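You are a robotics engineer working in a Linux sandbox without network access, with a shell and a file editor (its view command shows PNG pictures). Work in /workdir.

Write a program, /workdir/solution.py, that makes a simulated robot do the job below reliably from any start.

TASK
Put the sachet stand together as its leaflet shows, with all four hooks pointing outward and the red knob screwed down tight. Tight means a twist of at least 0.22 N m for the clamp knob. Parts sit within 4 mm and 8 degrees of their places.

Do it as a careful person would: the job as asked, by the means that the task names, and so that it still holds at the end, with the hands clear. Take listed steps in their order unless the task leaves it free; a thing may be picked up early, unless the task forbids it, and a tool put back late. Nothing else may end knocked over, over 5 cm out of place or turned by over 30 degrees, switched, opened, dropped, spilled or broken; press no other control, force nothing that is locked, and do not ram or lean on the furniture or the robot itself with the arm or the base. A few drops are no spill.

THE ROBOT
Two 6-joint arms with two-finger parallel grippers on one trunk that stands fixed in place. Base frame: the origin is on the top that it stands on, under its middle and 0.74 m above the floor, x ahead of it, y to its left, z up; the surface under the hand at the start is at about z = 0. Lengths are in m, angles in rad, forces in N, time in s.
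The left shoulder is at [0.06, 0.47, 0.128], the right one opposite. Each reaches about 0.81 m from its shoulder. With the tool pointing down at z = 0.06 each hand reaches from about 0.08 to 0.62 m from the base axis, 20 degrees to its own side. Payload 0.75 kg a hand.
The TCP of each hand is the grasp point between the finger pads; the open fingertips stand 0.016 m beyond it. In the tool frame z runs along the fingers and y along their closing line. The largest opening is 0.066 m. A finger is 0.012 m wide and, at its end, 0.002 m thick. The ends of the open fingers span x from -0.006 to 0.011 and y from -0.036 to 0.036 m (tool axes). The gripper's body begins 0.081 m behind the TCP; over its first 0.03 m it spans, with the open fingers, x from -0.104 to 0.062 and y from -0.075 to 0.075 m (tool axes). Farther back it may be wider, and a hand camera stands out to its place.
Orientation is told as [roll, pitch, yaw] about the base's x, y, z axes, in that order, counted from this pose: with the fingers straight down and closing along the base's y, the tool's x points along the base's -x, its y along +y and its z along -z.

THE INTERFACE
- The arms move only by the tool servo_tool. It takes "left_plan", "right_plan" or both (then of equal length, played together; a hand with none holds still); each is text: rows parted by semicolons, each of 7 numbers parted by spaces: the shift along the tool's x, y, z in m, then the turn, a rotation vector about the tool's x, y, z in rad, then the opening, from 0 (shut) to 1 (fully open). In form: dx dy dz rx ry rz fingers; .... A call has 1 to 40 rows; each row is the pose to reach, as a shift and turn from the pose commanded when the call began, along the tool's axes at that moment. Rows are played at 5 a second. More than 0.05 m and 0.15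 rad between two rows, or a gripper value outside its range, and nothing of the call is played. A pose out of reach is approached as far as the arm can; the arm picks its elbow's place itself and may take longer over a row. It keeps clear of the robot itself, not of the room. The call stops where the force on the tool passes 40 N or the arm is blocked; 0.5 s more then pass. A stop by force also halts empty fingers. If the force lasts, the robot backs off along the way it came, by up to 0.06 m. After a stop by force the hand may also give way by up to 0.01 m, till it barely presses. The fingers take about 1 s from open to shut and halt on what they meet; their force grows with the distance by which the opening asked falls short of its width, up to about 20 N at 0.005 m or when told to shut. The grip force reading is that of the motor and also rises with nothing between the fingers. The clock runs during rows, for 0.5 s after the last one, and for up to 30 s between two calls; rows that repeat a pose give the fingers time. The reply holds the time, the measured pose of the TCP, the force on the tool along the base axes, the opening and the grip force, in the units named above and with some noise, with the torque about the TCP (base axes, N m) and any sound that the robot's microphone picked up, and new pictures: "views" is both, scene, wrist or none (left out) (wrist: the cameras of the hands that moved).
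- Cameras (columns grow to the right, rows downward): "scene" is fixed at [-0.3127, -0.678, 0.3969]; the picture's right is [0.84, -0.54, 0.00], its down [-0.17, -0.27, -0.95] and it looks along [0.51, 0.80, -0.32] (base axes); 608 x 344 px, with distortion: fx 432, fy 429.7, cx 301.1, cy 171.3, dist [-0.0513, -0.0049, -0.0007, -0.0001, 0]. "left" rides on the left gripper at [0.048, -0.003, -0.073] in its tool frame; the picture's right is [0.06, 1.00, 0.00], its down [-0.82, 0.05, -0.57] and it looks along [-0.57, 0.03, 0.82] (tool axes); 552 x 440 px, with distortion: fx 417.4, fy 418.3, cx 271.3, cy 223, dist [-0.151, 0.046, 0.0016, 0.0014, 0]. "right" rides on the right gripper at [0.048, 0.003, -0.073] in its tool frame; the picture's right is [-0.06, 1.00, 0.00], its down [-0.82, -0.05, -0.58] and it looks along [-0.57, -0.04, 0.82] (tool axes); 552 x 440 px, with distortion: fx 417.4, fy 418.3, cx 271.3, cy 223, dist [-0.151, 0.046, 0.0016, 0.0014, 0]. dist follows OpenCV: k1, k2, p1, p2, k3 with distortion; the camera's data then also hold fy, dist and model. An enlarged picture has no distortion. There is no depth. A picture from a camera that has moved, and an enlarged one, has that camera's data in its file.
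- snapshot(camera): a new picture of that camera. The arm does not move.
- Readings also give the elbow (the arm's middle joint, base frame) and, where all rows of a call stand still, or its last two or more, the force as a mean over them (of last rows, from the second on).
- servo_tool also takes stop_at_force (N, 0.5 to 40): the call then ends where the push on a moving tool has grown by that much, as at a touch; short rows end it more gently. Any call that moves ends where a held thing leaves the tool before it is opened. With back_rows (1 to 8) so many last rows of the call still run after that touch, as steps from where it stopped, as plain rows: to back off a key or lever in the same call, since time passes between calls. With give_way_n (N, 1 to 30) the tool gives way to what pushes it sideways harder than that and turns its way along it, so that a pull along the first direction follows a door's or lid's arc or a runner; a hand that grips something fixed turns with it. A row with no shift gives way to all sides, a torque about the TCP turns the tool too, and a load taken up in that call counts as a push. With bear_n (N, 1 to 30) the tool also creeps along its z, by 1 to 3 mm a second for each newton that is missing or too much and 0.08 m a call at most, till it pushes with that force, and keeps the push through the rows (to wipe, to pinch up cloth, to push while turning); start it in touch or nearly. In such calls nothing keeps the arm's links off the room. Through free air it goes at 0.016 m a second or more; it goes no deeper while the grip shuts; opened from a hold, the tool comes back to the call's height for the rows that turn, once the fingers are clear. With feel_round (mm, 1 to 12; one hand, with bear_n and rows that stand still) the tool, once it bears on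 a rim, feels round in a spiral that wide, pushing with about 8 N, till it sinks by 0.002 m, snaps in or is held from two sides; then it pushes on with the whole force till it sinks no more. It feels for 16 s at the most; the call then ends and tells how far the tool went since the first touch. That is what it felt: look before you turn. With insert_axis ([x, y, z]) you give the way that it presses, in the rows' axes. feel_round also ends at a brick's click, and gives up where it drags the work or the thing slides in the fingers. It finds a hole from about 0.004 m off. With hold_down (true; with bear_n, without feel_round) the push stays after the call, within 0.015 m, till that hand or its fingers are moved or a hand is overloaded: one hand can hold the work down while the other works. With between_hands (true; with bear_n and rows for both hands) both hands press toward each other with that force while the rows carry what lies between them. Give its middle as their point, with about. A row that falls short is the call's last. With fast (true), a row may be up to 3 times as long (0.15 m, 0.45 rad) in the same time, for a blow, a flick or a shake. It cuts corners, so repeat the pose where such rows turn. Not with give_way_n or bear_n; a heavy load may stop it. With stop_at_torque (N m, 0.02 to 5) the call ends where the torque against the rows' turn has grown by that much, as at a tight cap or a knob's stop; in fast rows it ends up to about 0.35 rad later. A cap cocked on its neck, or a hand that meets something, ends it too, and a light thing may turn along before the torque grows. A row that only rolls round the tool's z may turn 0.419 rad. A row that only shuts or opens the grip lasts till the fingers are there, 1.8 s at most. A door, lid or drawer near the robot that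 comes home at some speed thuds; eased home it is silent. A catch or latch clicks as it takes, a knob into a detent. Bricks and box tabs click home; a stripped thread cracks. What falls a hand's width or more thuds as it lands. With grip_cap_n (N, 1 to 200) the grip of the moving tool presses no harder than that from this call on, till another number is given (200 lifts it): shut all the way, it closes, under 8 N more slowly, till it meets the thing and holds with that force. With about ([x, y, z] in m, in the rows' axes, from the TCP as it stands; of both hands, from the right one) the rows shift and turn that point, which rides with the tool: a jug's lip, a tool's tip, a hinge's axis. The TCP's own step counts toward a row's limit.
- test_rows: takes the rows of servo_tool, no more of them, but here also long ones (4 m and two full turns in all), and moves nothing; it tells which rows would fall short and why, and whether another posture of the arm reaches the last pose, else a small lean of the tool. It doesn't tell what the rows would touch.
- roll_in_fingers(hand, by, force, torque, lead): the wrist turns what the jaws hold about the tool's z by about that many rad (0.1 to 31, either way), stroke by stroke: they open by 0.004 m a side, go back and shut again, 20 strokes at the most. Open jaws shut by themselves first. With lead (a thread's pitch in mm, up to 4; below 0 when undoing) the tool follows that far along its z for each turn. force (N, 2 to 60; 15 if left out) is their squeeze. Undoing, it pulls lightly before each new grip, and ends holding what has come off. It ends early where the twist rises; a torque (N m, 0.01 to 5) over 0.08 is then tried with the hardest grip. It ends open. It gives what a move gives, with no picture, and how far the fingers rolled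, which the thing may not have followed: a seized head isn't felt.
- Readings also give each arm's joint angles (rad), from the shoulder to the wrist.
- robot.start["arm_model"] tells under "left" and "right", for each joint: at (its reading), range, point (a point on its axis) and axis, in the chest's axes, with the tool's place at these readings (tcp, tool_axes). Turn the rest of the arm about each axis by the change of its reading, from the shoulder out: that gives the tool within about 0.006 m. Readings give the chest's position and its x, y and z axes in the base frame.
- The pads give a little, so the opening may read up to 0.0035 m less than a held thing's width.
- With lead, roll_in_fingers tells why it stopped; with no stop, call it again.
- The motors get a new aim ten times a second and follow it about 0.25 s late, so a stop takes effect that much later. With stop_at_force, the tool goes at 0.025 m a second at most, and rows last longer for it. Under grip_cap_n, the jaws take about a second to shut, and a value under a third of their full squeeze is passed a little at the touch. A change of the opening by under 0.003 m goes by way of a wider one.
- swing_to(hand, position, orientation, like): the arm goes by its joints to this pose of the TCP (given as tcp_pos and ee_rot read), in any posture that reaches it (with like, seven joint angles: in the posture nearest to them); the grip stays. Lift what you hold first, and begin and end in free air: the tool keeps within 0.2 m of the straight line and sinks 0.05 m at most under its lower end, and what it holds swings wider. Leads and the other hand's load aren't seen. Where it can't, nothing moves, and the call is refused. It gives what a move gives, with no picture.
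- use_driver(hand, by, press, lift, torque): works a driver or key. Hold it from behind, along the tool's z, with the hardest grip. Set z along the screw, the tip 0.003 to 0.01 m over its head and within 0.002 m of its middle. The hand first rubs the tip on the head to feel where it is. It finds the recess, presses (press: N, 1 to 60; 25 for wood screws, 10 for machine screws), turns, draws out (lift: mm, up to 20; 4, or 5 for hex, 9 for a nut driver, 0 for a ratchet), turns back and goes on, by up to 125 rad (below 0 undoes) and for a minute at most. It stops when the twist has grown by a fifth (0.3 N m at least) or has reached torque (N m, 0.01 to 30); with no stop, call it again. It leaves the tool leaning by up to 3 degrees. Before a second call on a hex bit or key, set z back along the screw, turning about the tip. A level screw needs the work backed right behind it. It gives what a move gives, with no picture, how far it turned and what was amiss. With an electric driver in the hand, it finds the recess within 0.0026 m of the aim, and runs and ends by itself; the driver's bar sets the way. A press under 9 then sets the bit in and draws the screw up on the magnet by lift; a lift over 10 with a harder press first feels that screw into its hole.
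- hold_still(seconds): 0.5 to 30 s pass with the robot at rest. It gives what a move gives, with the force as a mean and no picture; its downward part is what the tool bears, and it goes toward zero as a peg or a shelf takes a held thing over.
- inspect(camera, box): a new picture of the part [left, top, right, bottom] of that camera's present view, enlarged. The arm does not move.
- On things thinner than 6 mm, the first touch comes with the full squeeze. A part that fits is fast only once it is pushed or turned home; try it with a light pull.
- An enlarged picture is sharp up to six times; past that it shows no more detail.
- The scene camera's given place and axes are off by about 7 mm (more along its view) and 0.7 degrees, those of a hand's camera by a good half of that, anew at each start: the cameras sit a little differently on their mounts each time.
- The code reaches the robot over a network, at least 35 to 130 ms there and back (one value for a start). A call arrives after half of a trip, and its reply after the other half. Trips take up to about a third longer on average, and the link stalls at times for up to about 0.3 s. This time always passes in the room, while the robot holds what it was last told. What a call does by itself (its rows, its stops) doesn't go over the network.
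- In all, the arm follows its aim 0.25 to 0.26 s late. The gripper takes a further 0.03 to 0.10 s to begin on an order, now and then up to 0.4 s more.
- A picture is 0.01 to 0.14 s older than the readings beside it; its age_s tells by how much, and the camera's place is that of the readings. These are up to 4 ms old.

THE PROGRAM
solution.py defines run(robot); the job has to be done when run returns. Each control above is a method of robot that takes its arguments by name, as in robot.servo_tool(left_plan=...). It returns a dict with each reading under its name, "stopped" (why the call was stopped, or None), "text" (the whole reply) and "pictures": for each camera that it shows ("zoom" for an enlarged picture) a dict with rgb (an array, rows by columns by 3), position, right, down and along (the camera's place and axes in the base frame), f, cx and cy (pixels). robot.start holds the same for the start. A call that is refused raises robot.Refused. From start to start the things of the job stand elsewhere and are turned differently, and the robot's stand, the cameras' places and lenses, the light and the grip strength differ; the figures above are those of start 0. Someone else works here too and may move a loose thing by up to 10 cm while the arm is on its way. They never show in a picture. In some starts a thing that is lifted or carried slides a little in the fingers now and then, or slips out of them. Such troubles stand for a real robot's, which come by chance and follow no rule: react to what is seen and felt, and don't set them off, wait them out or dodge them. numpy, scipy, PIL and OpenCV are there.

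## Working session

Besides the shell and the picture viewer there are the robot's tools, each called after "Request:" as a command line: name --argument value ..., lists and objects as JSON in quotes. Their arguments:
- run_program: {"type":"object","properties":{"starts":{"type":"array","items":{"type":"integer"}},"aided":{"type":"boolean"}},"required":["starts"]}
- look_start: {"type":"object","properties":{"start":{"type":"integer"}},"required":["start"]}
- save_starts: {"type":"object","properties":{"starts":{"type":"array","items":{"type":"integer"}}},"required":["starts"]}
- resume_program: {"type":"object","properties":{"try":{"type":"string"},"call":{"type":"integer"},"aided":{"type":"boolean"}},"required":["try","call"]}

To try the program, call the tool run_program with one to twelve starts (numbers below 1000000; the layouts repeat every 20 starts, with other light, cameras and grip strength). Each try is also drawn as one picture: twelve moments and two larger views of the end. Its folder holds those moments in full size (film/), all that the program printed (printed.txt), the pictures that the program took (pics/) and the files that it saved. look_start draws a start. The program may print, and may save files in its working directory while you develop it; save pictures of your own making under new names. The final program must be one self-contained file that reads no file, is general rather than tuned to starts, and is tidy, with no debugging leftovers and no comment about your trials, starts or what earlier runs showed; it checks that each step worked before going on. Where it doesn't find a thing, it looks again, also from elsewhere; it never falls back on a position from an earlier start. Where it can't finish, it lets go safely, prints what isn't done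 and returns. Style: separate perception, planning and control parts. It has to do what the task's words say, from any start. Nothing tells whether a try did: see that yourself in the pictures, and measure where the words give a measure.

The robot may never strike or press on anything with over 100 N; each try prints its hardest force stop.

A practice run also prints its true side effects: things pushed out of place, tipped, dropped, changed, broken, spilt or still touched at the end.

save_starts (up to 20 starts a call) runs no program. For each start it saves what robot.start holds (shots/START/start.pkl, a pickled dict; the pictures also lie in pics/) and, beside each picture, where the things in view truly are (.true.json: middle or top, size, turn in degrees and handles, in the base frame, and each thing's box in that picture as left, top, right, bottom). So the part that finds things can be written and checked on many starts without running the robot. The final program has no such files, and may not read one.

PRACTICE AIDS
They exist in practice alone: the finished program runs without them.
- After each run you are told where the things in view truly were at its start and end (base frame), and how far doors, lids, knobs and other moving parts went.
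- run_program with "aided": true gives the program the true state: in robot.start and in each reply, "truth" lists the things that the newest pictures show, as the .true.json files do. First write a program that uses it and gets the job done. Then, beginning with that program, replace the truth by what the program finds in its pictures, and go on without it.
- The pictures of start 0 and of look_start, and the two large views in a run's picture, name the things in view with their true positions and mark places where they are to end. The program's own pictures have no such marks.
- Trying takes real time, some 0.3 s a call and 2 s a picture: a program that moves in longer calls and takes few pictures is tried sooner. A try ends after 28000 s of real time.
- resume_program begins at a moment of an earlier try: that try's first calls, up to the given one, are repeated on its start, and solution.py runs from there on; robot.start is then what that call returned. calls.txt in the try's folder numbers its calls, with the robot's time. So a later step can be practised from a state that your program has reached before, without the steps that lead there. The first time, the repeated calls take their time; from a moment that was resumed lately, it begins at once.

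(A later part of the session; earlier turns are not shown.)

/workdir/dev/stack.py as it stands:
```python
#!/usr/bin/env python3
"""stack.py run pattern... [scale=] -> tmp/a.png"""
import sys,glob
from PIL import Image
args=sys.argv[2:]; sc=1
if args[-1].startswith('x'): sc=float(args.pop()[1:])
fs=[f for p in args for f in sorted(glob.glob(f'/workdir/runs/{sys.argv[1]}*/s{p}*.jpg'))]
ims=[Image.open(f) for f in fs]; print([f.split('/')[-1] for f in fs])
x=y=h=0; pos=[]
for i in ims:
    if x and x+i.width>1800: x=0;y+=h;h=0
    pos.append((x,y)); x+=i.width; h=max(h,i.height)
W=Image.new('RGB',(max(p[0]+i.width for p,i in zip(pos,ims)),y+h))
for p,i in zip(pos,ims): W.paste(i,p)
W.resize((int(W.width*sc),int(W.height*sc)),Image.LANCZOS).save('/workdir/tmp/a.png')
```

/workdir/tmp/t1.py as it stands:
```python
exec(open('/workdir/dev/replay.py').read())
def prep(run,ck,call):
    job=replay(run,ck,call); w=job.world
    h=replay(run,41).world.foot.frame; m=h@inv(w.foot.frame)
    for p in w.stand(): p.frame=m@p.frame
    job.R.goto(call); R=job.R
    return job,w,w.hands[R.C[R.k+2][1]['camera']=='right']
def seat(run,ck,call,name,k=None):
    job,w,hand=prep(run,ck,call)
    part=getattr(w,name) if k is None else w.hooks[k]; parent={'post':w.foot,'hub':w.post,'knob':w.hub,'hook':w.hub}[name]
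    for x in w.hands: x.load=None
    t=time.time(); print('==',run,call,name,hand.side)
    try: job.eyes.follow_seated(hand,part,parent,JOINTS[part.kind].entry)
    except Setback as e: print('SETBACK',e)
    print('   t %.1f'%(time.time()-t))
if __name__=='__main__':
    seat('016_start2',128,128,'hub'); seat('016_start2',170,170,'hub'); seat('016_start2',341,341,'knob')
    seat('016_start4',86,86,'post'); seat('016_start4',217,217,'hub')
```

```bash
cd /workdir && cat src/40_vision.py; python3 -c "import cv2; print(cv2.__version__); print(cv2.createLineSegmentDetector)"
```

```text
# ======================================================================================
# Perception: fitting shapes to the edges in pictures
# ======================================================================================

SEARCH_LIMIT = 120  # pixels
CONVINCING, SURE = 0.55, 0.72  # shares of an outline that lie on edges


class View:
    """One picture, with its lens, the robot's bodies that screen it and the maps that the edge search reads."""

    def __init__(self, picture, camera, screens=(), riders=()):
        self.camera, self.fixed_screens = camera, list(screens)
        self.riders = [body.moved(inv(camera.frame)) for body in riders]
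        self.rgb = picture["rgb"]
        self.size = np.array(self.rgb.shape[1::-1])
        self.focal = np.array([picture["f"], picture.get("fy", picture["f"])])
        self.centre = np.array([picture["cx"], picture["cy"]])
        self.dist = np.asarray(picture.get("dist", np.zeros(5)), float)
        colour = cv2.GaussianBlur(self.rgb.astype(np.float32), (0, 0), 0.7)
        r, g, b = np.moveaxis(colour, 2, 0)
        total = r + g + b + 30
        yellow = np.clip(((g - b) - 0.6 * np.abs(r - g)) / total * 6 - 0.25, 0, 1)
        red = np.clip(((r - g) - np.maximum(g - b, 0)) / total * 6 - 0.2, 0, 1)
        wood = np.clip((r - b) / total * 8 - 0.3, 0, 1)
        self.shade = np.sqrt(colour / 255 + 0.01)
        self.tint = np.dstack([yellow, red, wood]).astype(np.float32)
        self.fields = {}

    @property
    def screens(self):
        return self.fixed_screens + [body.moved(self.camera.frame) for body in self.riders]

    def edge_fields(self, coarse):
        """Smoothed edge directions on a grid that is coarse pixels wide: two maps for each paint."""
        if coarse not in self.fields:
            gx, gy = (cv2.Sobel(self.shade, -1, i, 1 - i, scale=0.25) for i in (1, 0))
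            power = (gx * gx + gy * gy).sum(2) + 0.025 ** 2
            maps = [(gx * gx - gy * gy).sum(2) / power, 2 * (gx * gy).sum(2) / power]
            for tint in np.moveaxis(self.tint, 2, 0):
                gx, gy = (cv2.Sobel(tint, -1, i, 1 - i, scale=-0.25) for i in (1, 0))
                maps += [g / np.sqrt(gx * gx + gy * gy + 0.15 ** 2) for g in (gx, gy)]
            free = self.unscreened()
            smooth = [cv2.GaussianBlur(m * free, (0, 0), 0.6 * coarse)[::coarse, ::coarse] for m in maps]
            self.fields[coarse] = np.pad(smooth, ((0, 0), *[(SEARCH_LIMIT // coarse + 2,) * 2] * 2))
        return self.fields[coarse]

    def unscreened(self):
        """Mask of the pixels that no body of the robot covers."""
        mask = np.ones(self.rgb.shape[:2], np.uint8)
        for body in self.screens:
            for solid in body.shape.solids:
                points = apply(inv(self.camera.frame) @ body.frame, solid.probes)
                points = points[points[:, 2] > 0.7 * np.linalg.norm(points[:, :2], axis=1)]
                if len(points) > 2:
                    cv2.fillConvexPoly(mask, cv2.convexHull(np.rint(self.project(points)).astype(np.int32)), 0)
        return cv2.erode(mask, np.ones((7, 7)))

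    def project(self, points):
        """Pixels of points that are given in the camera's axes."""
        x, y = (points[:, :2] / np.maximum(points[:, 2:], 1e-3)).T
        k1, k2, p1, p2, _ = self.dist
        r2 = np.minimum(x * x + y * y, 1.5)
        scale = 1 + k1 * r2 + k2 * r2 * r2
        bent = np.c_[x * scale + 2 * p1 * x * y + p2 * (r2 + 2 * x * x), y * scale + 2 * p2 * x * y + p1 * (r2 + 2 * y * y)]
        return bent * self.focal + self.centre

    def pixels(self, points):
        return self.project(apply(inv(self.camera.frame), np.atleast_2d(points)))

    def on_level(self, pixels, height):
        """Points at this height that the pixels show."""
        matrix = np.array([[self.focal[0], 0, self.centre[0]], [0, self.focal[1], self.centre[1]], [0, 0, 1]])
        flat = cv2.undistortPoints(np.reshape(pixels, (-1, 1, 2)).astype(float), matrix, self.dist)[:, 0]
        rays = np.c_[flat, np.ones(len(flat))] @ self.camera.frame[:3, :3].T
        eye = self.camera.frame[:3, 3]
        return eye + rays * (height - eye[2]) / np.minimum(rays[:, 2:], -1e-3)

    def outline(self, body, blockers=(), step=5.0):
        return Outline(self, body, [*self.screens, *blockers], step)

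    def contains(self, pixels, border=3):
        return ((pixels >= border) & (pixels <= self.size - 1 - border)).all(-1)

    def shows(self, points, blockers=(), border=3):
        """Which points lie in the picture with nothing in front of them."""
        points = np.atleast_2d(points)
        seen = apply(inv(self.camera.frame), points)
        shown = (seen[:, 2] > 0.015) & self.contains(self.project(seen), border)
        shown[shown] = unhidden(self.camera.frame[:3, 3], points[shown], [*self.screens, *blockers])
        return shown

    def scale(self, point):
        """Pixels per metre at a point."""
        return self.focal[0] / np.linalg.norm(point - self.camera.frame[:3, 3])


def unhidden(eye, points, blockers):
    free = np.ones(len(points), bool)
    rays = unit(points - eye)
    for body in blockers:
        offset = body.centre - eye
        if not (offset @ offset - np.maximum(rays @ offset, 0) ** 2 < (body.shape.radius + 3 * body.margin) ** 2).any():
            continue
        back = inv(body.frame)
        local_eye, local = apply(back, eye), apply(back, points)
        for solid in body.shape.solids:
            free[free] = ~solid.hides(local_eye, local[free], body.margin)
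    return free


class Outline:
    """Sample points on the edges of a body that a view should show."""

    def __init__(self, view, body, blockers=(), step=5.0):
        shape = body.shape
        to_camera = inv(view.camera.frame) @ body.frame
        eye = inv(to_camera)[:3, 3]
        tail, head = shape.points[shape.tail], shape.points[shape.head]
        sight = unit(eye - (tail + head) / 2)
        left, right = (shape.left * sight).sum(1), (shape.right * sight).sum(1)
        border = left * right < 0
        edges = np.flatnonzero(border | (shape.crease & (left > 0.05) & (right > 0.05)))
        depth = np.minimum(apply(to_camera, tail[edges])[:, 2], apply(to_camera, head[edges])[:, 2])
        across = np.linalg.norm(np.cross(head[edges] - tail[edges], sight[edges]), axis=1)
        steps = np.minimum(across * view.focal[0] / np.maximum(depth, 0.04) / step, 250)
        counts = np.diff(np.floor(np.r_[0.5, 0.5 + np.cumsum(steps)])).astype(int)
        edge = np.repeat(edges, counts)
        rank = np.arange(len(edge)) - np.repeat(np.cumsum(counts) - counts, counts)
        share = ((rank + 0.5) / np.repeat(counts, counts))[:, None]
        points = tail[edge] * (1 - share) + head[edge] * share
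        bulge = unit(shape.left[edge] + shape.right[edge])
        sideways = unit(np.cross(head[edge] - tail[edge], eye - points))
        bulge[border[edge]] = (sideways * np.sign((sideways * bulge).sum(1, keepdims=True)))[border[edge]]
        points += bulge * shape.rounding[edge, None]
        seen = apply(to_camera, points)
        keep = (seen[:, 2] > 0.015) & view.contains(view.project(seen))
        for k, solid in enumerate(shape.solids):
            test = keep & (shape.owner[edge] != k)
            buried = (solid.gap(points[test]) < 0.05 * MM) & (shape.owner[edge[test]] < len(shape.solids))
            keep[test] = ~(buried | solid.hides(eye, points[test], 0.0))
        others = [other for other in blockers if other is not body]
        keep[keep] = unhidden(view.camera.frame[:3, 3], apply(body.frame, points[keep]), others)
        self.view, self.body = view, body
        self.edge, self.share, self.points, self.bulge = edge[keep], share[keep], points[keep], bulge[keep]
        self.weight = np.where(shape.paint[self.edge] == WIRE, 0.2, np.where(border[self.edge], 1.0, 0.5))
        self.paint = np.where(border[self.edge], shape.paint[self.edge], PLAIN)
        self.pixels = view.project(seen[keep])

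        def moved(direction):
            return view.project(apply(to_camera, self.points + 0.1 * MM * unit(direction))) - self.pixels

        self.along = unit(moved(head[self.edge] - tail[self.edge]))
        self.normals = self.along[:, ::-1] * (1, -1)
        outward = (moved(self.bulge) * self.normals).sum(1)
        self.normals[outward < 0] *= -1

    def contrast(self, reach):
        """Strength of an edge at each whole-pixel offset along each normal."""
        offsets = np.arange(-reach - 1, reach + 2)

        def slopes(image):
            total = 0
            for side in (-1.5, 0, 1.5):
                at = (self.pixels + side * self.along)[:, None] + offsets[:, None] * self.normals[:, None]
                total = total + cv2.remap(image, at.astype(np.float32), None, cv2.INTER_LINEAR,
                                          borderMode=cv2.BORDER_REPLICATE)
            return (total[:, :-2] - total[:, 2:]) / 3

        strength = np.linalg.norm(slopes(self.view.shade), axis=2)
        tint = slopes(self.view.tint)
        for paint in (YELLOW, RED, WOOD):
            rows = self.paint == paint
            falling = cv2.blur(tint[rows, :, paint - 1], (3, 1)) if rows.any() else 0
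            strength[rows] *= 0.35 + np.clip(falling * 6, -0.3, 1.5)
        return strength

    def match(self, reach, displacement=0.0):
        """Find the picture's edge near each sample, displaced as told; sets found (pixels) and trust (0 to 1)."""
        self.pixels = self.pixels + displacement
        self.found, self.trust = self.pixels, np.zeros(len(self.pixels))
        if len(self.pixels):
            strength = self.contrast(reach + 1)
            before, middle, after = strength[:, :-2], strength[:, 1:-1], strength[:, 2:]
            offsets = np.arange(-reach, reach + 1)
            merit = np.sqrt(middle) * ((middle >= before) & (middle > after)) * np.exp(-(offsets / (reach + 1.0)) ** 2)
            best = np.arange(len(merit)), merit.argmax(1)
            a, b, c = before[best], middle[best], after[best]
            offset = offsets[best[1]] + np.clip(0.5 * (c - a) / np.maximum(2 * b - a - c, 1e-6), -0.5, 0.5)
            self.found = self.pixels + offset[:, None] * self.normals
            self.trust = np.clip((b - 0.012) / 0.04, 0, 1) * (merit[best] > 0)
        return self

    def misfit(self):
        """Distances in pixels to the found edges, and their change with the body's and the camera's pose."""
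        to_camera = inv(self.view.camera.frame) @ self.body.frame
        seen = apply(to_camera, self.points)
        errors = ((self.view.project(seen) - self.found) * self.normals).sum(1)
        scaled = self.normals * self.view.focal / seen[:, 2:]
        pull = np.c_[scaled, -(scaled * seen[:, :2]).sum(1) / seen[:, 2]]
        local = pull @ to_camera[:3, :3]
        return errors, np.c_[local, np.cross(self.points, local)], -np.c_[pull, np.cross(seen, pull)]

    def hits(self):
        return (self.trust * (np.abs(self.misfit()[0]) < 1.2)) @ self.weight


def best_shift(outlines, reach, coarse=2):
    """The shift in pixels that lays outlines best on the edges of their common picture, and its score."""
    pixels, normals, paints = (np.concatenate(column) for column in zip(*((o.pixels, o.normals, o.paint) for o in outlines)))
    if len(pixels) < 8:
        return np.zeros(2), 0.0
    cells = max(1, int(min(reach, SEARCH_LIMIT) / coarse))
    corner = SEARCH_LIMIT // coarse + 2 - cells
    fields = outlines[0].view.edge_fields(coarse)[:, corner:, corner:]
    windows = np.lib.stride_tricks.sliding_window_view(fields, (2 * cells + 1,) * 2, (1, 2))
    total = np.zeros((2 * cells + 1,) * 2, np.float32)
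    for (u, v), (x, y), paint in zip(np.rint(pixels / coarse).astype(int), normals.tolist(), paints):
        if paint in (YELLOW, RED, WOOD):
            total += 1.5 * x * windows[2 * paint, v, u] + 1.5 * y * windows[2 * paint + 1, v, u]
        else:
            total += (x * x - y * y) * windows[0, v, u] + 2 * x * y * windows[1, v, u]
    offsets = np.arange(-cells, cells + 1)
    total *= 1 - 0.08 * (offsets ** 2 + offsets[:, None] ** 2) / cells ** 2
    row, column = np.unravel_index(total.argmax(), total.shape)
    return offsets[[column, row]] * float(coarse), float(total.max()) / (len(pixels) + 10)


class Tie:
    """Expected pose of a body in the axes of an anchor body or of the base, and how sure that is.

    The deviations count in the anchor's axes at the body's origin, or else in a pivot frame on the body.
    """

    def __init__(self, subject, sigma, anchor=None, frame=None, pivot=None):
        self.subject, self.sigma, self.anchor = subject, sigma, anchor
        self.frame = self.present() if frame is None else frame
        self.pivot = pose(self.frame[:3, :3].T) if pivot is None else pivot
        self.axes = adjoint(inv(self.pivot))

    def origin(self):
        return IDENTITY if self.anchor is None else self.anchor.frame

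    def present(self):
        return inv(self.origin()) @ self.subject.frame

    def scatter(self):
        """Put the body at a random pose that the tie allows."""
        self.subject.frame = self.origin() @ self.frame @ self.pivot @ frame_of(RANDOM.normal(0, self.sigma)) @ inv(self.pivot)

    def misfit(self):
        slopes = [(self.subject, self.axes), (self.anchor, -self.axes @ adjoint(inv(self.present())))]
        return twist_of(inv(self.frame @ self.pivot) @ self.present() @ self.pivot), 1 / self.sigma ** 2, slopes


class OffsetTie:
    """Keeps a hand's joint offsets small."""

    def __init__(self, hand):
        self.subject = hand.offsets

    def misfit(self):
        return self.subject.angles, np.full(6, (2.5 * DEG) ** -2), [(self.subject, np.eye(6))]


class ArmTie:
    """A hand's camera is where the joint readings, their offsets and the camera's mount put it."""

    def __init__(self, camera, hand, sigma):
        self.subject, self.hand, self.q, self.sigma = camera, hand, hand.q, sigma

    def misfit(self):
        expected = self.hand.tool_at(self.q) @ self.hand.mount.frame
        by_joints = np.kron(np.eye(2), expected[:3, :3].T) @ self.hand.jacobian(self.q, expected[:3, 3])
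        slopes = [(self.subject, np.eye(6)), (self.hand.mount, -np.eye(6)), (self.hand.offsets, -by_joints)]
        return twist_of(inv(expected) @ self.subject.frame), 1 / self.sigma ** 2, slopes


def adjust(ties, outlines, noise, tolerance):
    """One step of least squares for the ties' subjects; edges farther off than tolerance pixels count less."""
    free = list(dict.fromkeys(tie.subject for tie in ties))
    columns = {subject: slice(6 * k, 6 * k + 6) for k, subject in enumerate(free)}
    terms = [tie.misfit() for tie in ties]
    for outline in outlines:
        errors, by_body, by_camera = outline.misfit()
        weights = outline.weight * outline.trust / (1 + (errors / tolerance) ** 2) ** 2 / noise ** 2
        terms.append((errors, weights, [(outline.body, by_body), (outline.view.camera, by_camera)]))
    normal, gradient = np.zeros((6 * len(free),) * 2), np.zeros(6 * len(free))
    for errors, weights, slopes in terms:
        slopes = [(columns[subject], slope) for subject, slope in slopes if subject in columns]
        for rows, slope in slopes:
            gradient[rows] += slope.T @ (errors * weights)
            for other_rows, other in slopes:
                normal[rows, other_rows] += slope.T @ (other * weights[:, None])
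    for subject, change in zip(free, np.linalg.solve(normal, -gradient).reshape(-1, 6)):
        subject.move(change)


def fit(sights, ties, blockers=(), reaches=(8, 5, 3, 2), step=5.0, matched=()):
    """Move the ties' subjects until each (view, body) in sights lies on its picture's edges; returns the outlines."""
    for reach in reaches:
        outlines = [view.outline(body, blockers, step).match(reach) for view, body in sights]
        for share in (0.5, 0.35, 0.25):
            adjust(ties, [*outlines, *matched], 2 * share * reach, share * reach)
    return outlines


def support(outlines, doubt=3):
    """Share of the outlines' samples that lie on an edge of their picture; a few samples prove little."""
    return sum(outline.hits() for outline in outlines) / (sum(outline.weight.sum() for outline in outlines) + doubt)


def evidence(outlines):
    """Samples that lie on an edge, less half of those that do not."""
    return sum(1.5 * outline.hits() - 0.5 * outline.weight.sum() for outline in outlines)


Attempt = collections.namedtuple("Attempt", "evidence support outlines ties frames")


class Study:
    """A fit that grows step by step: what has been matched stays in it."""

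    def __init__(self, blockers, ties=()):
        self.blockers, self.ties, self.outlines = blockers, list(ties), []

    def snap(self, views, bodies, ties):
        """Slide the bodies' outlines as a whole onto each picture, and move the ties' subjects to suit."""
        outlines = []
        for view in views:
            group = [view.outline(body, self.blockers) for body in bodies]
            largest = max(group, key=lambda outline: len(outline.points)).body
            pixels, _ = best_shift(group, 12 * MM * view.scale(largest.centre))
            outlines += [outline.match(4, pixels) for outline in group]
        for tolerance in (np.inf, 12, 5):
            adjust(ties, outlines + self.outlines, 3, tolerance)

    def attempt(self, views, bodies, unsure, number):
        """One fit: the first from where things are, later ones from starts scattered as the unsure ties allow."""
        ties = list(dict.fromkeys(self.ties + unsure))
        for tie in unsure if number > 1 else ():
            tie.scatter()
        if number:
            self.snap(views if number % 2 else [views[number // 2 % len(views)]], bodies, ties)
        outlines = fit(list(itertools.product(views, bodies)), ties, self.blockers, (8, 5, 3, 2), matched=self.outlines)
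        return Attempt(evidence(outlines), support(outlines), outlines, ties, frames_of(ties))

    def add(self, views, bodies, unsure, tries, wider=None):
        """Fit bodies in views, if need be with wider ties; all is undone if no view bears the best attempt out."""
        start, attempts = frames_of(self.ties + unsure), []
        for number in range(tries * (4 if wider else 1)):
            put_back(start)
            attempts.append(self.attempt(views, bodies, unsure if number < tries else wider, number))
            best = max(attempts, key=lambda attempt: attempt.evidence - 4 * (attempt.ties != attempts[0].ties))
            if number and best.support > (SURE if number < tries - 1 else CONVINCING):
                break
        put_back(best.frames)
        shares = {view: support([outline for outline in best.outlines if outline.view is view], 2 + 2 * len(views)) for view in views}
        log("   study", bodies[-1].kind.name, len(attempts), [round(float(share), 2) for share in shares.values()])  #D
        if max(shares.values()) < CONVINCING - 0.05:
            put_back(start)
            return False
        self.ties = best.ties
        self.outlines += [outline for outline in best.outlines if shares[outline.view] > 0.3]
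        return True

    def polish(self):
        sights = [(outline.view, outline.body) for outline in self.outlines]
        self.outlines = fit(sights, self.ties, self.blockers, (4, 3, 2, 2), 4)


def frames_of(ties):
    return {tie.subject: tie.subject.frame for tie in ties}


def put_back(frames):
    for body, frame in frames.items():
        body.frame = frame
4.12.0
<built-in function createLineSegmentDetector>
```

```bash
cd /workdir && cat dev/wrap.py dev/replay.py dev/mock.py dev/sum.py; cat tmp/t2.py; ls runs | tail -30; df -h /workdir | tail -1
```

```text
# ---- development wrapper (not part of the final program)
import pickle as _pickle, time as _time, traceback as _tb
np.set_printoptions(precision=3, suppress=True, linewidth=200, legacy="1.25")
_T = [0.0, 0, 0]
_LOG = open("log.txt", "w")
def log(*a): print("[%3d %5.1f]" % (_T[1], _T[0]), *a, flush=True, file=_LOG)
def gname(g): return '[%d,%d,%d|%.1f,%.1f,%.1f|x%+.1f]'%(*(apply(g.frame,FINGERTIP)*1e3).round(),*g.frame[:3,2],g.frame[0,0])
def tw(T): t = twist_of(T); return np.r_[t[:3] * 1e3, t[3:] / DEG].round(1)
def shot(views, bodies, blockers, label):
    ims = []
    for view in views:
        im = view.rgb.copy()
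        for b in bodies:
            if b.frame is None: continue
            o = view.outline(b, blockers, 5).match(2)
            if not len(o.pixels): continue
            for p, t, e in zip(o.pixels, o.trust, np.abs(o.misfit()[0])):
                c = (0, 255, 0) if t > .5 and e < 1.2 else (0, 200, 255) if t > .3 and e < 2 else (255, 0, 255)
                cv2.circle(im, tuple((p * 8).astype(int)), 7, c, -1, cv2.LINE_AA, 3)
        im = cv2.resize(im, None, fx=440 / max(im.shape[0], 440), fy=440 / max(im.shape[0], 440), interpolation=cv2.INTER_AREA)[:, :608]
        ims.append(np.pad(im, ((0, 440 - im.shape[0]), (0, 0 if len(views) < 5 else 608 - im.shape[1]), (0, 0))))
    if len(ims) > 4:
        ims += [ims[0] * 0] * (-len(ims) % 4); im = np.vstack([np.hstack(ims[k:k + 4]) for k in range(0, len(ims), 4)])
    else: im = np.hstack(ims)
    _T[2] += 1
    cv2.imwrite("s%03d_%02d_%s.jpg" % (_T[1], _T[2], label), im[..., ::-1], [1, 92])
class _Recorder:
    def __init__(s, robot, start):
        s._r = robot; s.start = start; s.Refused = robot.Refused; s.calls = [("start", {}, s.slim(start))]; s.last = start
    def slim(s, rep):
        rep = dict(rep)
        if rep.get("pictures"):
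            rep["pictures"] = {k: {**p, "rgb": cv2.imencode(".png", p["rgb"], [16, 1])[1].tobytes()} for k, p in rep["pictures"].items()}
        return rep
    def __getattr__(s, name):
        def call(**kw):
            _T[1] += 1
            try: rep = getattr(s._r, name)(**kw)
            except s.Refused as e:
                s.calls.append((name, kw, str(e))); raise
            s.calls.append((name, kw, s.slim(rep))); _T[0] = rep.get("time_s", _T[0]); s.last = rep
            return rep
        return call
_SKIP = ("shape", "kind")
def _pack(job, v):
    w = job.world
    for k, p in enumerate(w.parts):
        if v is p: return ("part#", k)
    for k, h in enumerate(w.hands):
        if v is h: return ("hand#", k)
    if isinstance(v, Grasp): return ("grasp#", vars(v))
    if isinstance(v, Offsets): return ("offsets#", v.angles)
    if isinstance(v, Body): return ("body#", v.frame)
    return v
def _unpack(job, v):
    if isinstance(v, tuple) and isinstance(v[0], str) and v[0].endswith("#"):
        if v[0] == "part#": return job.world.parts[v[1]]
        if v[0] == "hand#": return job.world.hands[v[1]]
        if v[0] == "body#": return Body(None, v[1])
        if v[0] == "offsets#": o = Offsets(); o.angles = v[1]; return o
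        g = Grasp.__new__(Grasp); vars(g).update(v[1]); return g
    return v
def _objects(job): return [job, job.eyes, *job.world.parts, *job.world.hands, *job.arms.values()]
def checkpoint(job, name=""):
    state = [{k: _pack(job, v) for k, v in vars(o).items() if k not in ("shape", "kind", "robot", "world", "eyes", "planner", "arms", "hands", "lenses")} for o in _objects(job)]
    _pickle.dump((state, _T[1]), open("ck%03d.pkl" % _T[1], "wb")); log("CHECKPOINT", name)
def restore(job):
    if not globals().get("RESUME"): return False
    state, _T[1] = _pickle.load(open("/workdir/runs/%s/ck%03d.pkl" % RESUME, "rb"))
    for o, d in zip(_objects(job), state): vars(o).update({k: _unpack(job, v) for k, v in d.items()})
    return True
_run = run
def run(robot):
    start = robot.start
    if globals().get("RESUME"):
        start = _pickle.load(open("/workdir/runs/%s/calls.pkl" % RESUME[0], "rb"))[0][2]
        start["pictures"] = {k: {**p, "rgb": cv2.imdecode(np.frombuffer(p["rgb"], np.uint8), 1)} for k, p in start["pictures"].items()}
    rec = _Recorder(robot, start); t = _time.process_time()
    try: _run(rec)
    except Exception:
        log(_tb.format_exc()); print(_tb.format_exc()[-300:])
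    finally:
        log("cpu %.0f s, pictures %d" % (_time.process_time() - t, sum(len(c[2].get("pictures") or ()) for c in rec.calls if isinstance(c[2], dict))))
        _pickle.dump(rec.calls, open("calls.pkl", "wb"))
# offline replay of recorded calls from a checkpoint:  job=replay('012_start4',167,call); then call perception code
exec(open('/workdir/dev/lib.py').read())
_w=open('/workdir/dev/wrap.py').read()
exec(_w[_w.index('_SKIP ='):_w.index('def checkpoint')]); _T=[0,0,0]
exec(_w[_w.index('def shot'):_w.index('class _Recorder')].replace('"s%03d_%02d_%s.jpg"','"/workdir/tmp/shots/s%03d_%02d_%s.jpg"'))
os.makedirs('/workdir/tmp/shots',exist_ok=True)
_cache={}
class Replay:
    class Refused(Exception): pass
    def __init__(s,run):
        d=glob.glob('/workdir/runs/'+run+'*')[0]
        if d not in _cache: _cache.clear(); _cache[d]=calls_of(d)
        s.C=_cache[d]; s.start=fat(s.C[0][2]); s.k=0
        s.first=sum(1 for l in open(d+'/calls.txt') if l.strip()[:1].isdigit())-(len(s.C)-1)
    def goto(s,call):
        "to just before the last hold_still at or before this call"
        s.k=call-s.first; _T[1]=call
        while s.C[s.k][0]!='hold_still': s.k-=1
        s.k-=1
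    def hold_still(s,**kw):
        s.k+=1
        while s.C[s.k][0]!='hold_still': s.k+=1
        return s.C[s.k][2]
    def picture(s,name,camera):
        k=s.k+1
        while k<len(s.C) and s.C[k][0] in('snapshot','inspect'):
            if s.C[k][0]==name and s.C[k][1]['camera']==camera: return fat(s.C[k][2])
            k+=1
        raise KeyError
    def snapshot(s,camera): return s.picture('snapshot',camera)
    def inspect(s,camera,box): return s.picture('inspect',camera)
_view=Eyes.view
def _safe(s,*a):
    try: return _view(s,*a)
    except KeyError: return None
Eyes.view=_safe
def replay(run,ck,call=None):
    R=Replay(run); job=Job(R)
    state,n=pickle.load(open(glob.glob('/workdir/runs/'+run+'*')[0]+'/ck%03d.pkl'%ck,'rb'))
    for o,d in zip(_objects(job),state): vars(o).update({k:_unpack(job,v) for k,v in d.items()})
    R.goto(ck if call is None else call); job.R=R
    return job
# kinematic dry run of the whole job from truth; perception and servo are ideal
exec(open('/workdir/dev/lib.py').read())
CEN={'hook':(41.5,0,3.5),'knob':(0,0,23.5),'post':(0,0,82.5),'foot':(0,0,24),'hub':(0,0,0),'board':(0,0,8),'leaflet':(0,0,133)}
def truth_world(w,s,rng):
    things=json.load(open(f'/workdir/shots/{s%20}/pics/000_scene.true.json'))['things']
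    for p in w.parts:
        t=next((t for t in things if p.kind.name in t['name']),None)
        if t is None: print('no truth',p.kind.name); continue
        things.remove(t); yaw=t['yaw']+(90 if p.kind in(BOARD,FOOT,POST,LEAFLET) else 0); R=turn(Z,yaw*DEG)
        if p.kind is KNOB and t['tilt']>90: R=R@turn(X,np.pi)
        if p.kind is HOOK: R=R@(turn(X,rng.choice([-1,1])*np.pi/2) if t['tilt']>45 else turn(Y,t['tilt']*DEG))
        p.frame=shift(t['centre'])@R@shift(-np.array(CEN[p.kind.name])*MM)
        if p.kind is BOARD: p.frame[2,3]=.009
        if p.kind is HUB or p.kind is HOOK and t['tilt']>5: p.frame=w.rested(p.kind,p.frame)
OUT=[]; V=os.environ.get('V')
def log(*a):
    if V: print(*a)
    if a[0]=='plan': OUT.append('| %s %s %s'%(a[2],a[3][0].upper(),a[1]))
    if a[0]=='pass on': OUT.append('>hand' if a[2] else '>table')
    if a[0]=='SETBACK': OUT.append('!!'+str(a[1]))
def play(s,aims,**o):
    s.aim=aims[-1]; s.hand.follow(s.hand.nominal_tool(s.aim)); s.hand.twist=.4; s.hand.opening=s.opening; ROWS[0]+=len(aims)+3
    assert (np.abs(aims)[:,[0,3,5]]<3.05).all(),aims
ROWS=[0]; FRICTION_LAGS*=0; WEIGHT_LAGS*=0; Arm.play=play; Arm.take_aim=lambda s:setattr(s,'aim',s.hand.q); Grasp.grips=lambda s,o:True
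Eyes.steady=lambda s:None; Eyes.follow_part=lambda *a:None; Eyes.follow_load=lambda *a:None
def seated(s,hand,part,parent,lee):
    if part.kind is KNOB and part.parent: part.seat=shift(HUB_HALF*Z)
    part.frame=parent.frame@part.seat; return np.zeros(6)
Eyes.follow_seated=seated
class R:
    def __init__(s,n): s.start=pickle.load(open(f'/workdir/shots/{n%20}/start.pkl','rb'))
def mock(s,alter=None):
    OUT.clear(); ROWS[0]=0; t=time.time(); job=Job(R(s)); truth_world(job.world,s,np.random.default_rng(s))
    if alter: alter(job.world)
    job.survey=lambda:[job.park(h) for h in job.world.hands]; job.find=lambda p:None
    try: job.assemble()
    except Impasse as e: OUT.append('IMPASSE')
    print(s,' '.join(OUT[:24]),job.world.undone() or '','cpu %.0f motion %.0f'%(time.time()-t,ROWS[0]/5),flush=True); return job
MOST_STEPS=26
if __name__=='__main__':
    for s in map(int,sys.argv[1:]): mock(s)
#!/usr/bin/env python3
"""sum.py RUN: short digest of each start's log"""
import sys,glob,re
for d in sorted(glob.glob('/workdir/runs/'+sys.argv[1]+'*'),key=lambda d:int(d.split('start')[-1])):
    out=[]; L=open(d+'/log.txt').read().split('\n')
    for k,l in enumerate(L):
        m=re.match(r'\[\s*(\d+)\s+[\d.]+\] (.*)',l)
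        if not m: continue
        n,t=m.groups()
        if t.startswith('plan'): w=t.split(); out.append('|%s:%s%s'%(n,w[2],w[3][0].upper()))
        elif t.startswith('pass on'): out.append('>table' if t.endswith('None') else '>hand')
        elif t.startswith('SETBACK'): out.append('!!%s(%s)'%(n,t[8:60]))
        elif t.startswith('cpu') or t.startswith('Trace'): out.append(t[:40])
        elif t.startswith('knob gap'): gap=t.split()[-1]; out.append(gap)
        elif t.startswith('twists'):
            v=t.strip(']').split()[-2:]
            if len(t.split())>3: out.append('tw(%s)'%' '.join(v))
    print(d.split('/')[-1],' '.join(out)[:1100],open(d+'/printed.txt').read().strip()[-200:])
exec(open('/workdir/tmp/t1.py').read().split('if __name__')[0])
def load(run,ck,call,tip):
    job,w,hand=prep(run,ck,call)
    t=time.time(); print('==',run,call,hand.side,hand.load and gname(hand.grasp))
    if not hand.load: return
    try:
        job.eyes.follow_load(hand,JOINTS[hand.load.kind].tip if tip else None)
        if tip:
            p=hand.load; s=min(JOINTS[HOOK].seats,key=lambda s:distance(w.hub.frame@s,p.frame)); print('   miss',tw(inv(w.hub.frame@s)@p.frame))
    except Setback as e: print('SETBACK',e)
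    print('   t %.1f'%(time.time()-t))
if __name__=='__main__':
    WIRE_WEIGHT=float(sys.argv[1])
    for a in [('016_start1',353,360,1),('016_start1',353,374,1),('016_start1',397,397,0),('016_start1',435,435,0),('016_start3',345,352,1),('016_start3',345,367,1),('016_start3',392,392,0),('016_start3',309,309,0),('016_start1',300,300,0),('016_start1',340,340,0)]: load(*a)
010_start1
010_start10
010_start15
010_start16
010_start19
010_start2
010_start5
010_start6
010_start7
010_start8
010_start9
011_start4
012_start4
013_start4
014_start4
015_start4
016_start1
016_start2
016_start3
016_start4
017_start1
017_start2
017_start5
017_start8
018_start0
018_start15
018_start19
018_start6
018_start7
018_start9
/dev/vda        252G  3.5G   78G   5% /
```

```bash
cd /workdir && awk '/^\[(39[0-9]|40[0-9]|41[0-9]|42[0-9]|43[0-9]) /' runs/018_start15/log.txt | cut -c1-170; grep -h "plan\|pass on" runs/018_start15/log.txt; ls runs/018_start15 | grep "^s\(39\|40\|41\|42\)"; grep -l "not where it was" runs/*/log.txt
```

```text
[392 749.7]    study hook 10 [0.77, 0.54, 0.6]
[392 749.7] load hook [ 0.3 -0.5  0.4 -1.5  0.1 -1.9]
[392 749.7]    fix right [-0.1 -1.1 -0.3  0.   0.   0.1] [array([ 0.1, -0.1, -0. ,  0. ,  0. , -0. ]), array([-0.1,  0. ,  0.2,  0. , -0. , -0. ])]
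[392 749.7] CHECKPOINT step
[392 749.7] pass on 33 [22,0,5|0.0,0.0,-1.0|x+1.0]
[397 765.4]    study hook 2 [0.5, 0.79, 0.53]
[397 765.4] load hook [-0.2  0.  -0.4  0.9  1.  -0.2]
[397 765.4]    fix right [-0.3 -1.6  0.1  0.2  0.2  0.1] [array([-0.2, -0.3,  0. ,  0.1, -0. , -0. ]), array([-0.2,  0. ,  0.1,  0. , -0. ,  0. ])]
[401 773.2]    study hook 2 [0.78]
[401 773.2] follow hook [ 0.2  1.1 -2.5 -1.3 -0.2 -0.7]
[404 777.9]    settled left [-0.1  0.1  1.7 -3.3 -1.2  1.6]
[406 779.0]    study hook 2 [0.84]
[406 779.0] follow hook [-1.5  0.5 -2.6  0.3 -1.4  0.3]
[410 785.8]    settled left [1.  0.1 0.4 1.7 4.6 7. ]
[411 787.0] closed left 9.2 4.0
[412 788.2] SETBACK the fingers missed the hook
[412 788.2] CHECKPOINT step
[417 791.8]    study hook 2 [0.5, 0.7, 0.55]
[417 791.8] load hook [ 0.3 -0.2  0.5 -0.1 -0.8  1.1]
[417 791.8]    fix right [-0.7 -3.2 -0.9  0.3  0.   0.2] [array([ 0. , -0.1, -0. ,  0. ,  0. , -0. ]), array([ 0.1,  0.2, -0.4, -0. ,  0. , -0. ])]
[417 791.8] pass on 33 [-4,0,7|-0.7,0.0,-0.7|x+0.7]
[423 806.3]    study hook 2 [0.74, 0.58]
[423 806.3] load hook [ 0.1 -0.3 -0.8  1.1  0.5  0.1]
[423 806.3]    fix right [-1.4 -0.5 -0.5  0.1  0.  -0. ] [array([-0.2,  0. , -0.3, -0. , -0. ,  0. ])]
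[427 813.8]    study hook 2 [0.73]
[427 813.8] follow hook [ 0.7 -0.7 -1.4 -0.7 -0.3  0. ]
[431 820.1]    settled left [ 0.3 -0.8 -2.1 -0.9 -3.2  3.4]
[433 821.2]    study hook 2 [0.83]
[433 821.2] follow hook [-0.2  0.5 -0.7 -0.6 -0.1 -0.1]
[435 825.3]    settled left [ 0.4 -0.4  0.8 -4.  -1.8 -4.3]
[436 826.5] closed left 12.8 14.0
[ 41  92.2] plan 0.3 post left [0,0,108|0.0,0.0,-1.0|x+0.0] goal 0
[ 83 171.1] plan 0.6 hub left [-30,0,-4|0.0,0.0,-1.0|x+1.0] goal 2
[121 231.6] plan 5.1 knob left [2,1,17|0.4,0.2,0.9|x+0.8] goal 0
[136 256.2] pass on 16 [-1,-3,30|0.0,0.0,-1.0|x-0.4]
[284 510.0] plan 11.4 hook right [21,-2,8|-0.3,-0.9,-0.0|x+0.9] goal 2
[374 713.5] plan 9.5 hook right [62,-3,9|0.0,-0.9,0.4|x+1.0] goal 1
[392 749.7] pass on 33 [22,0,5|0.0,0.0,-1.0|x+1.0]
[417 791.8] pass on 33 [-4,0,7|-0.7,0.0,-0.7|x+0.7]
[470 892.7] plan 3.2 hook right [21,-1,8|-0.6,-0.8,-0.0|x+0.8] goal 1
[522 1013.7] plan 1.1 hook right [-1,0,6|-0.3,0.0,-1.0|x-1.0] goal 0
s392_52_load.jpg
s397_53_load.jpg
s401_54_follow.jpg
s406_55_follow.jpg
s417_56_load.jpg
s423_57_load.jpg
s427_58_follow.jpg
runs/017_start2/log.txt
runs/017_start8/log.txt
```

```bash
cd /workdir && python3 dev/stack.py 018_start15 "397*" "406*" x1 && grep -B6 -A12 "not where it was" runs/017_start2/log.txt runs/017_start8/log.txt | cut -c1-150 | grep -v study
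```

```text
['s397_53_load.jpg', 's406_55_follow.jpg']
runs/017_start2/log.txt-[339 590.5]    fix right [-0.2 -1.5  0.8 -0.3  0.  -0.3] [array([ 0. , -0.6,  0.7, -0. ,  0. ,  0. ])]
runs/017_start2/log.txt-[339 590.5] seat hook [ 0.5  0.3 -0.  -0.4  0.4  0.6]
runs/017_start2/log.txt-[339 590.5] CHECKPOINT step
runs/017_start2/log.txt-[339 590.5] plan 7.6 hook right [61,-2,8|-0.3,-0.9,-0.0|x-0.9] goal 0
runs/017_start2/log.txt-[343 606.6] follow hook [0. 0. 0. 0. 0. 0.]
runs/017_start2/log.txt:[343 606.6] SETBACK the hook is not where it was
runs/017_start2/log.txt-[343 606.6] CHECKPOINT step
runs/017_start2/log.txt-[357 633.0] search hook 0.77 [ 209.5 -216.6   16.4   22.2  113.7  116.3]
runs/017_start2/log.txt-[357 633.0] CHECKPOINT step
runs/017_start2/log.txt-[357 633.0] plan 7.6 hook right [62,-3,9|0.0,-0.9,0.4|x+1.0] goal 0
--
runs/017_start8/log.txt-[509 940.0]    fix right [-1.6  0.4  1.9  0.2 -0.1  0.2] [array([-0.3, -0. , -0.5,  0. , -0.1,  0.1]), array([-0.1, -0.2, -0. 
runs/017_start8/log.txt-[509 940.0] seat hook [0.6 0.6 0.1 0.8 0.7 1. ]
runs/017_start8/log.txt-[509 940.0] CHECKPOINT step
runs/017_start8/log.txt-[509 940.0] plan 7.2 hook right [62,-3,8|0.0,-1.0,-0.0|x-1.0] goal 0
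runs/017_start8/log.txt-[513 954.1] follow hook [0. 0. 0. 0. 0. 0.]
runs/017_start8/log.txt:[513 954.1] SETBACK the hook is not where it was
runs/017_start8/log.txt-[513 954.1] CHECKPOINT step
runs/017_start8/log.txt-[527 991.8] search hook 0.4 [ 245.8  342.9   22.3 -102.  -146.    -2.5]
runs/017_start8/log.txt-[527 991.8] search hook 0.52 [ 142.6 -294.2   16.2   50.8   91.5   91.9]
runs/017_start8/log.txt-[527 991.8] search hook 0.62 [ 153.9 -315.     7.1   40.7 -102.3 -103.7]
```

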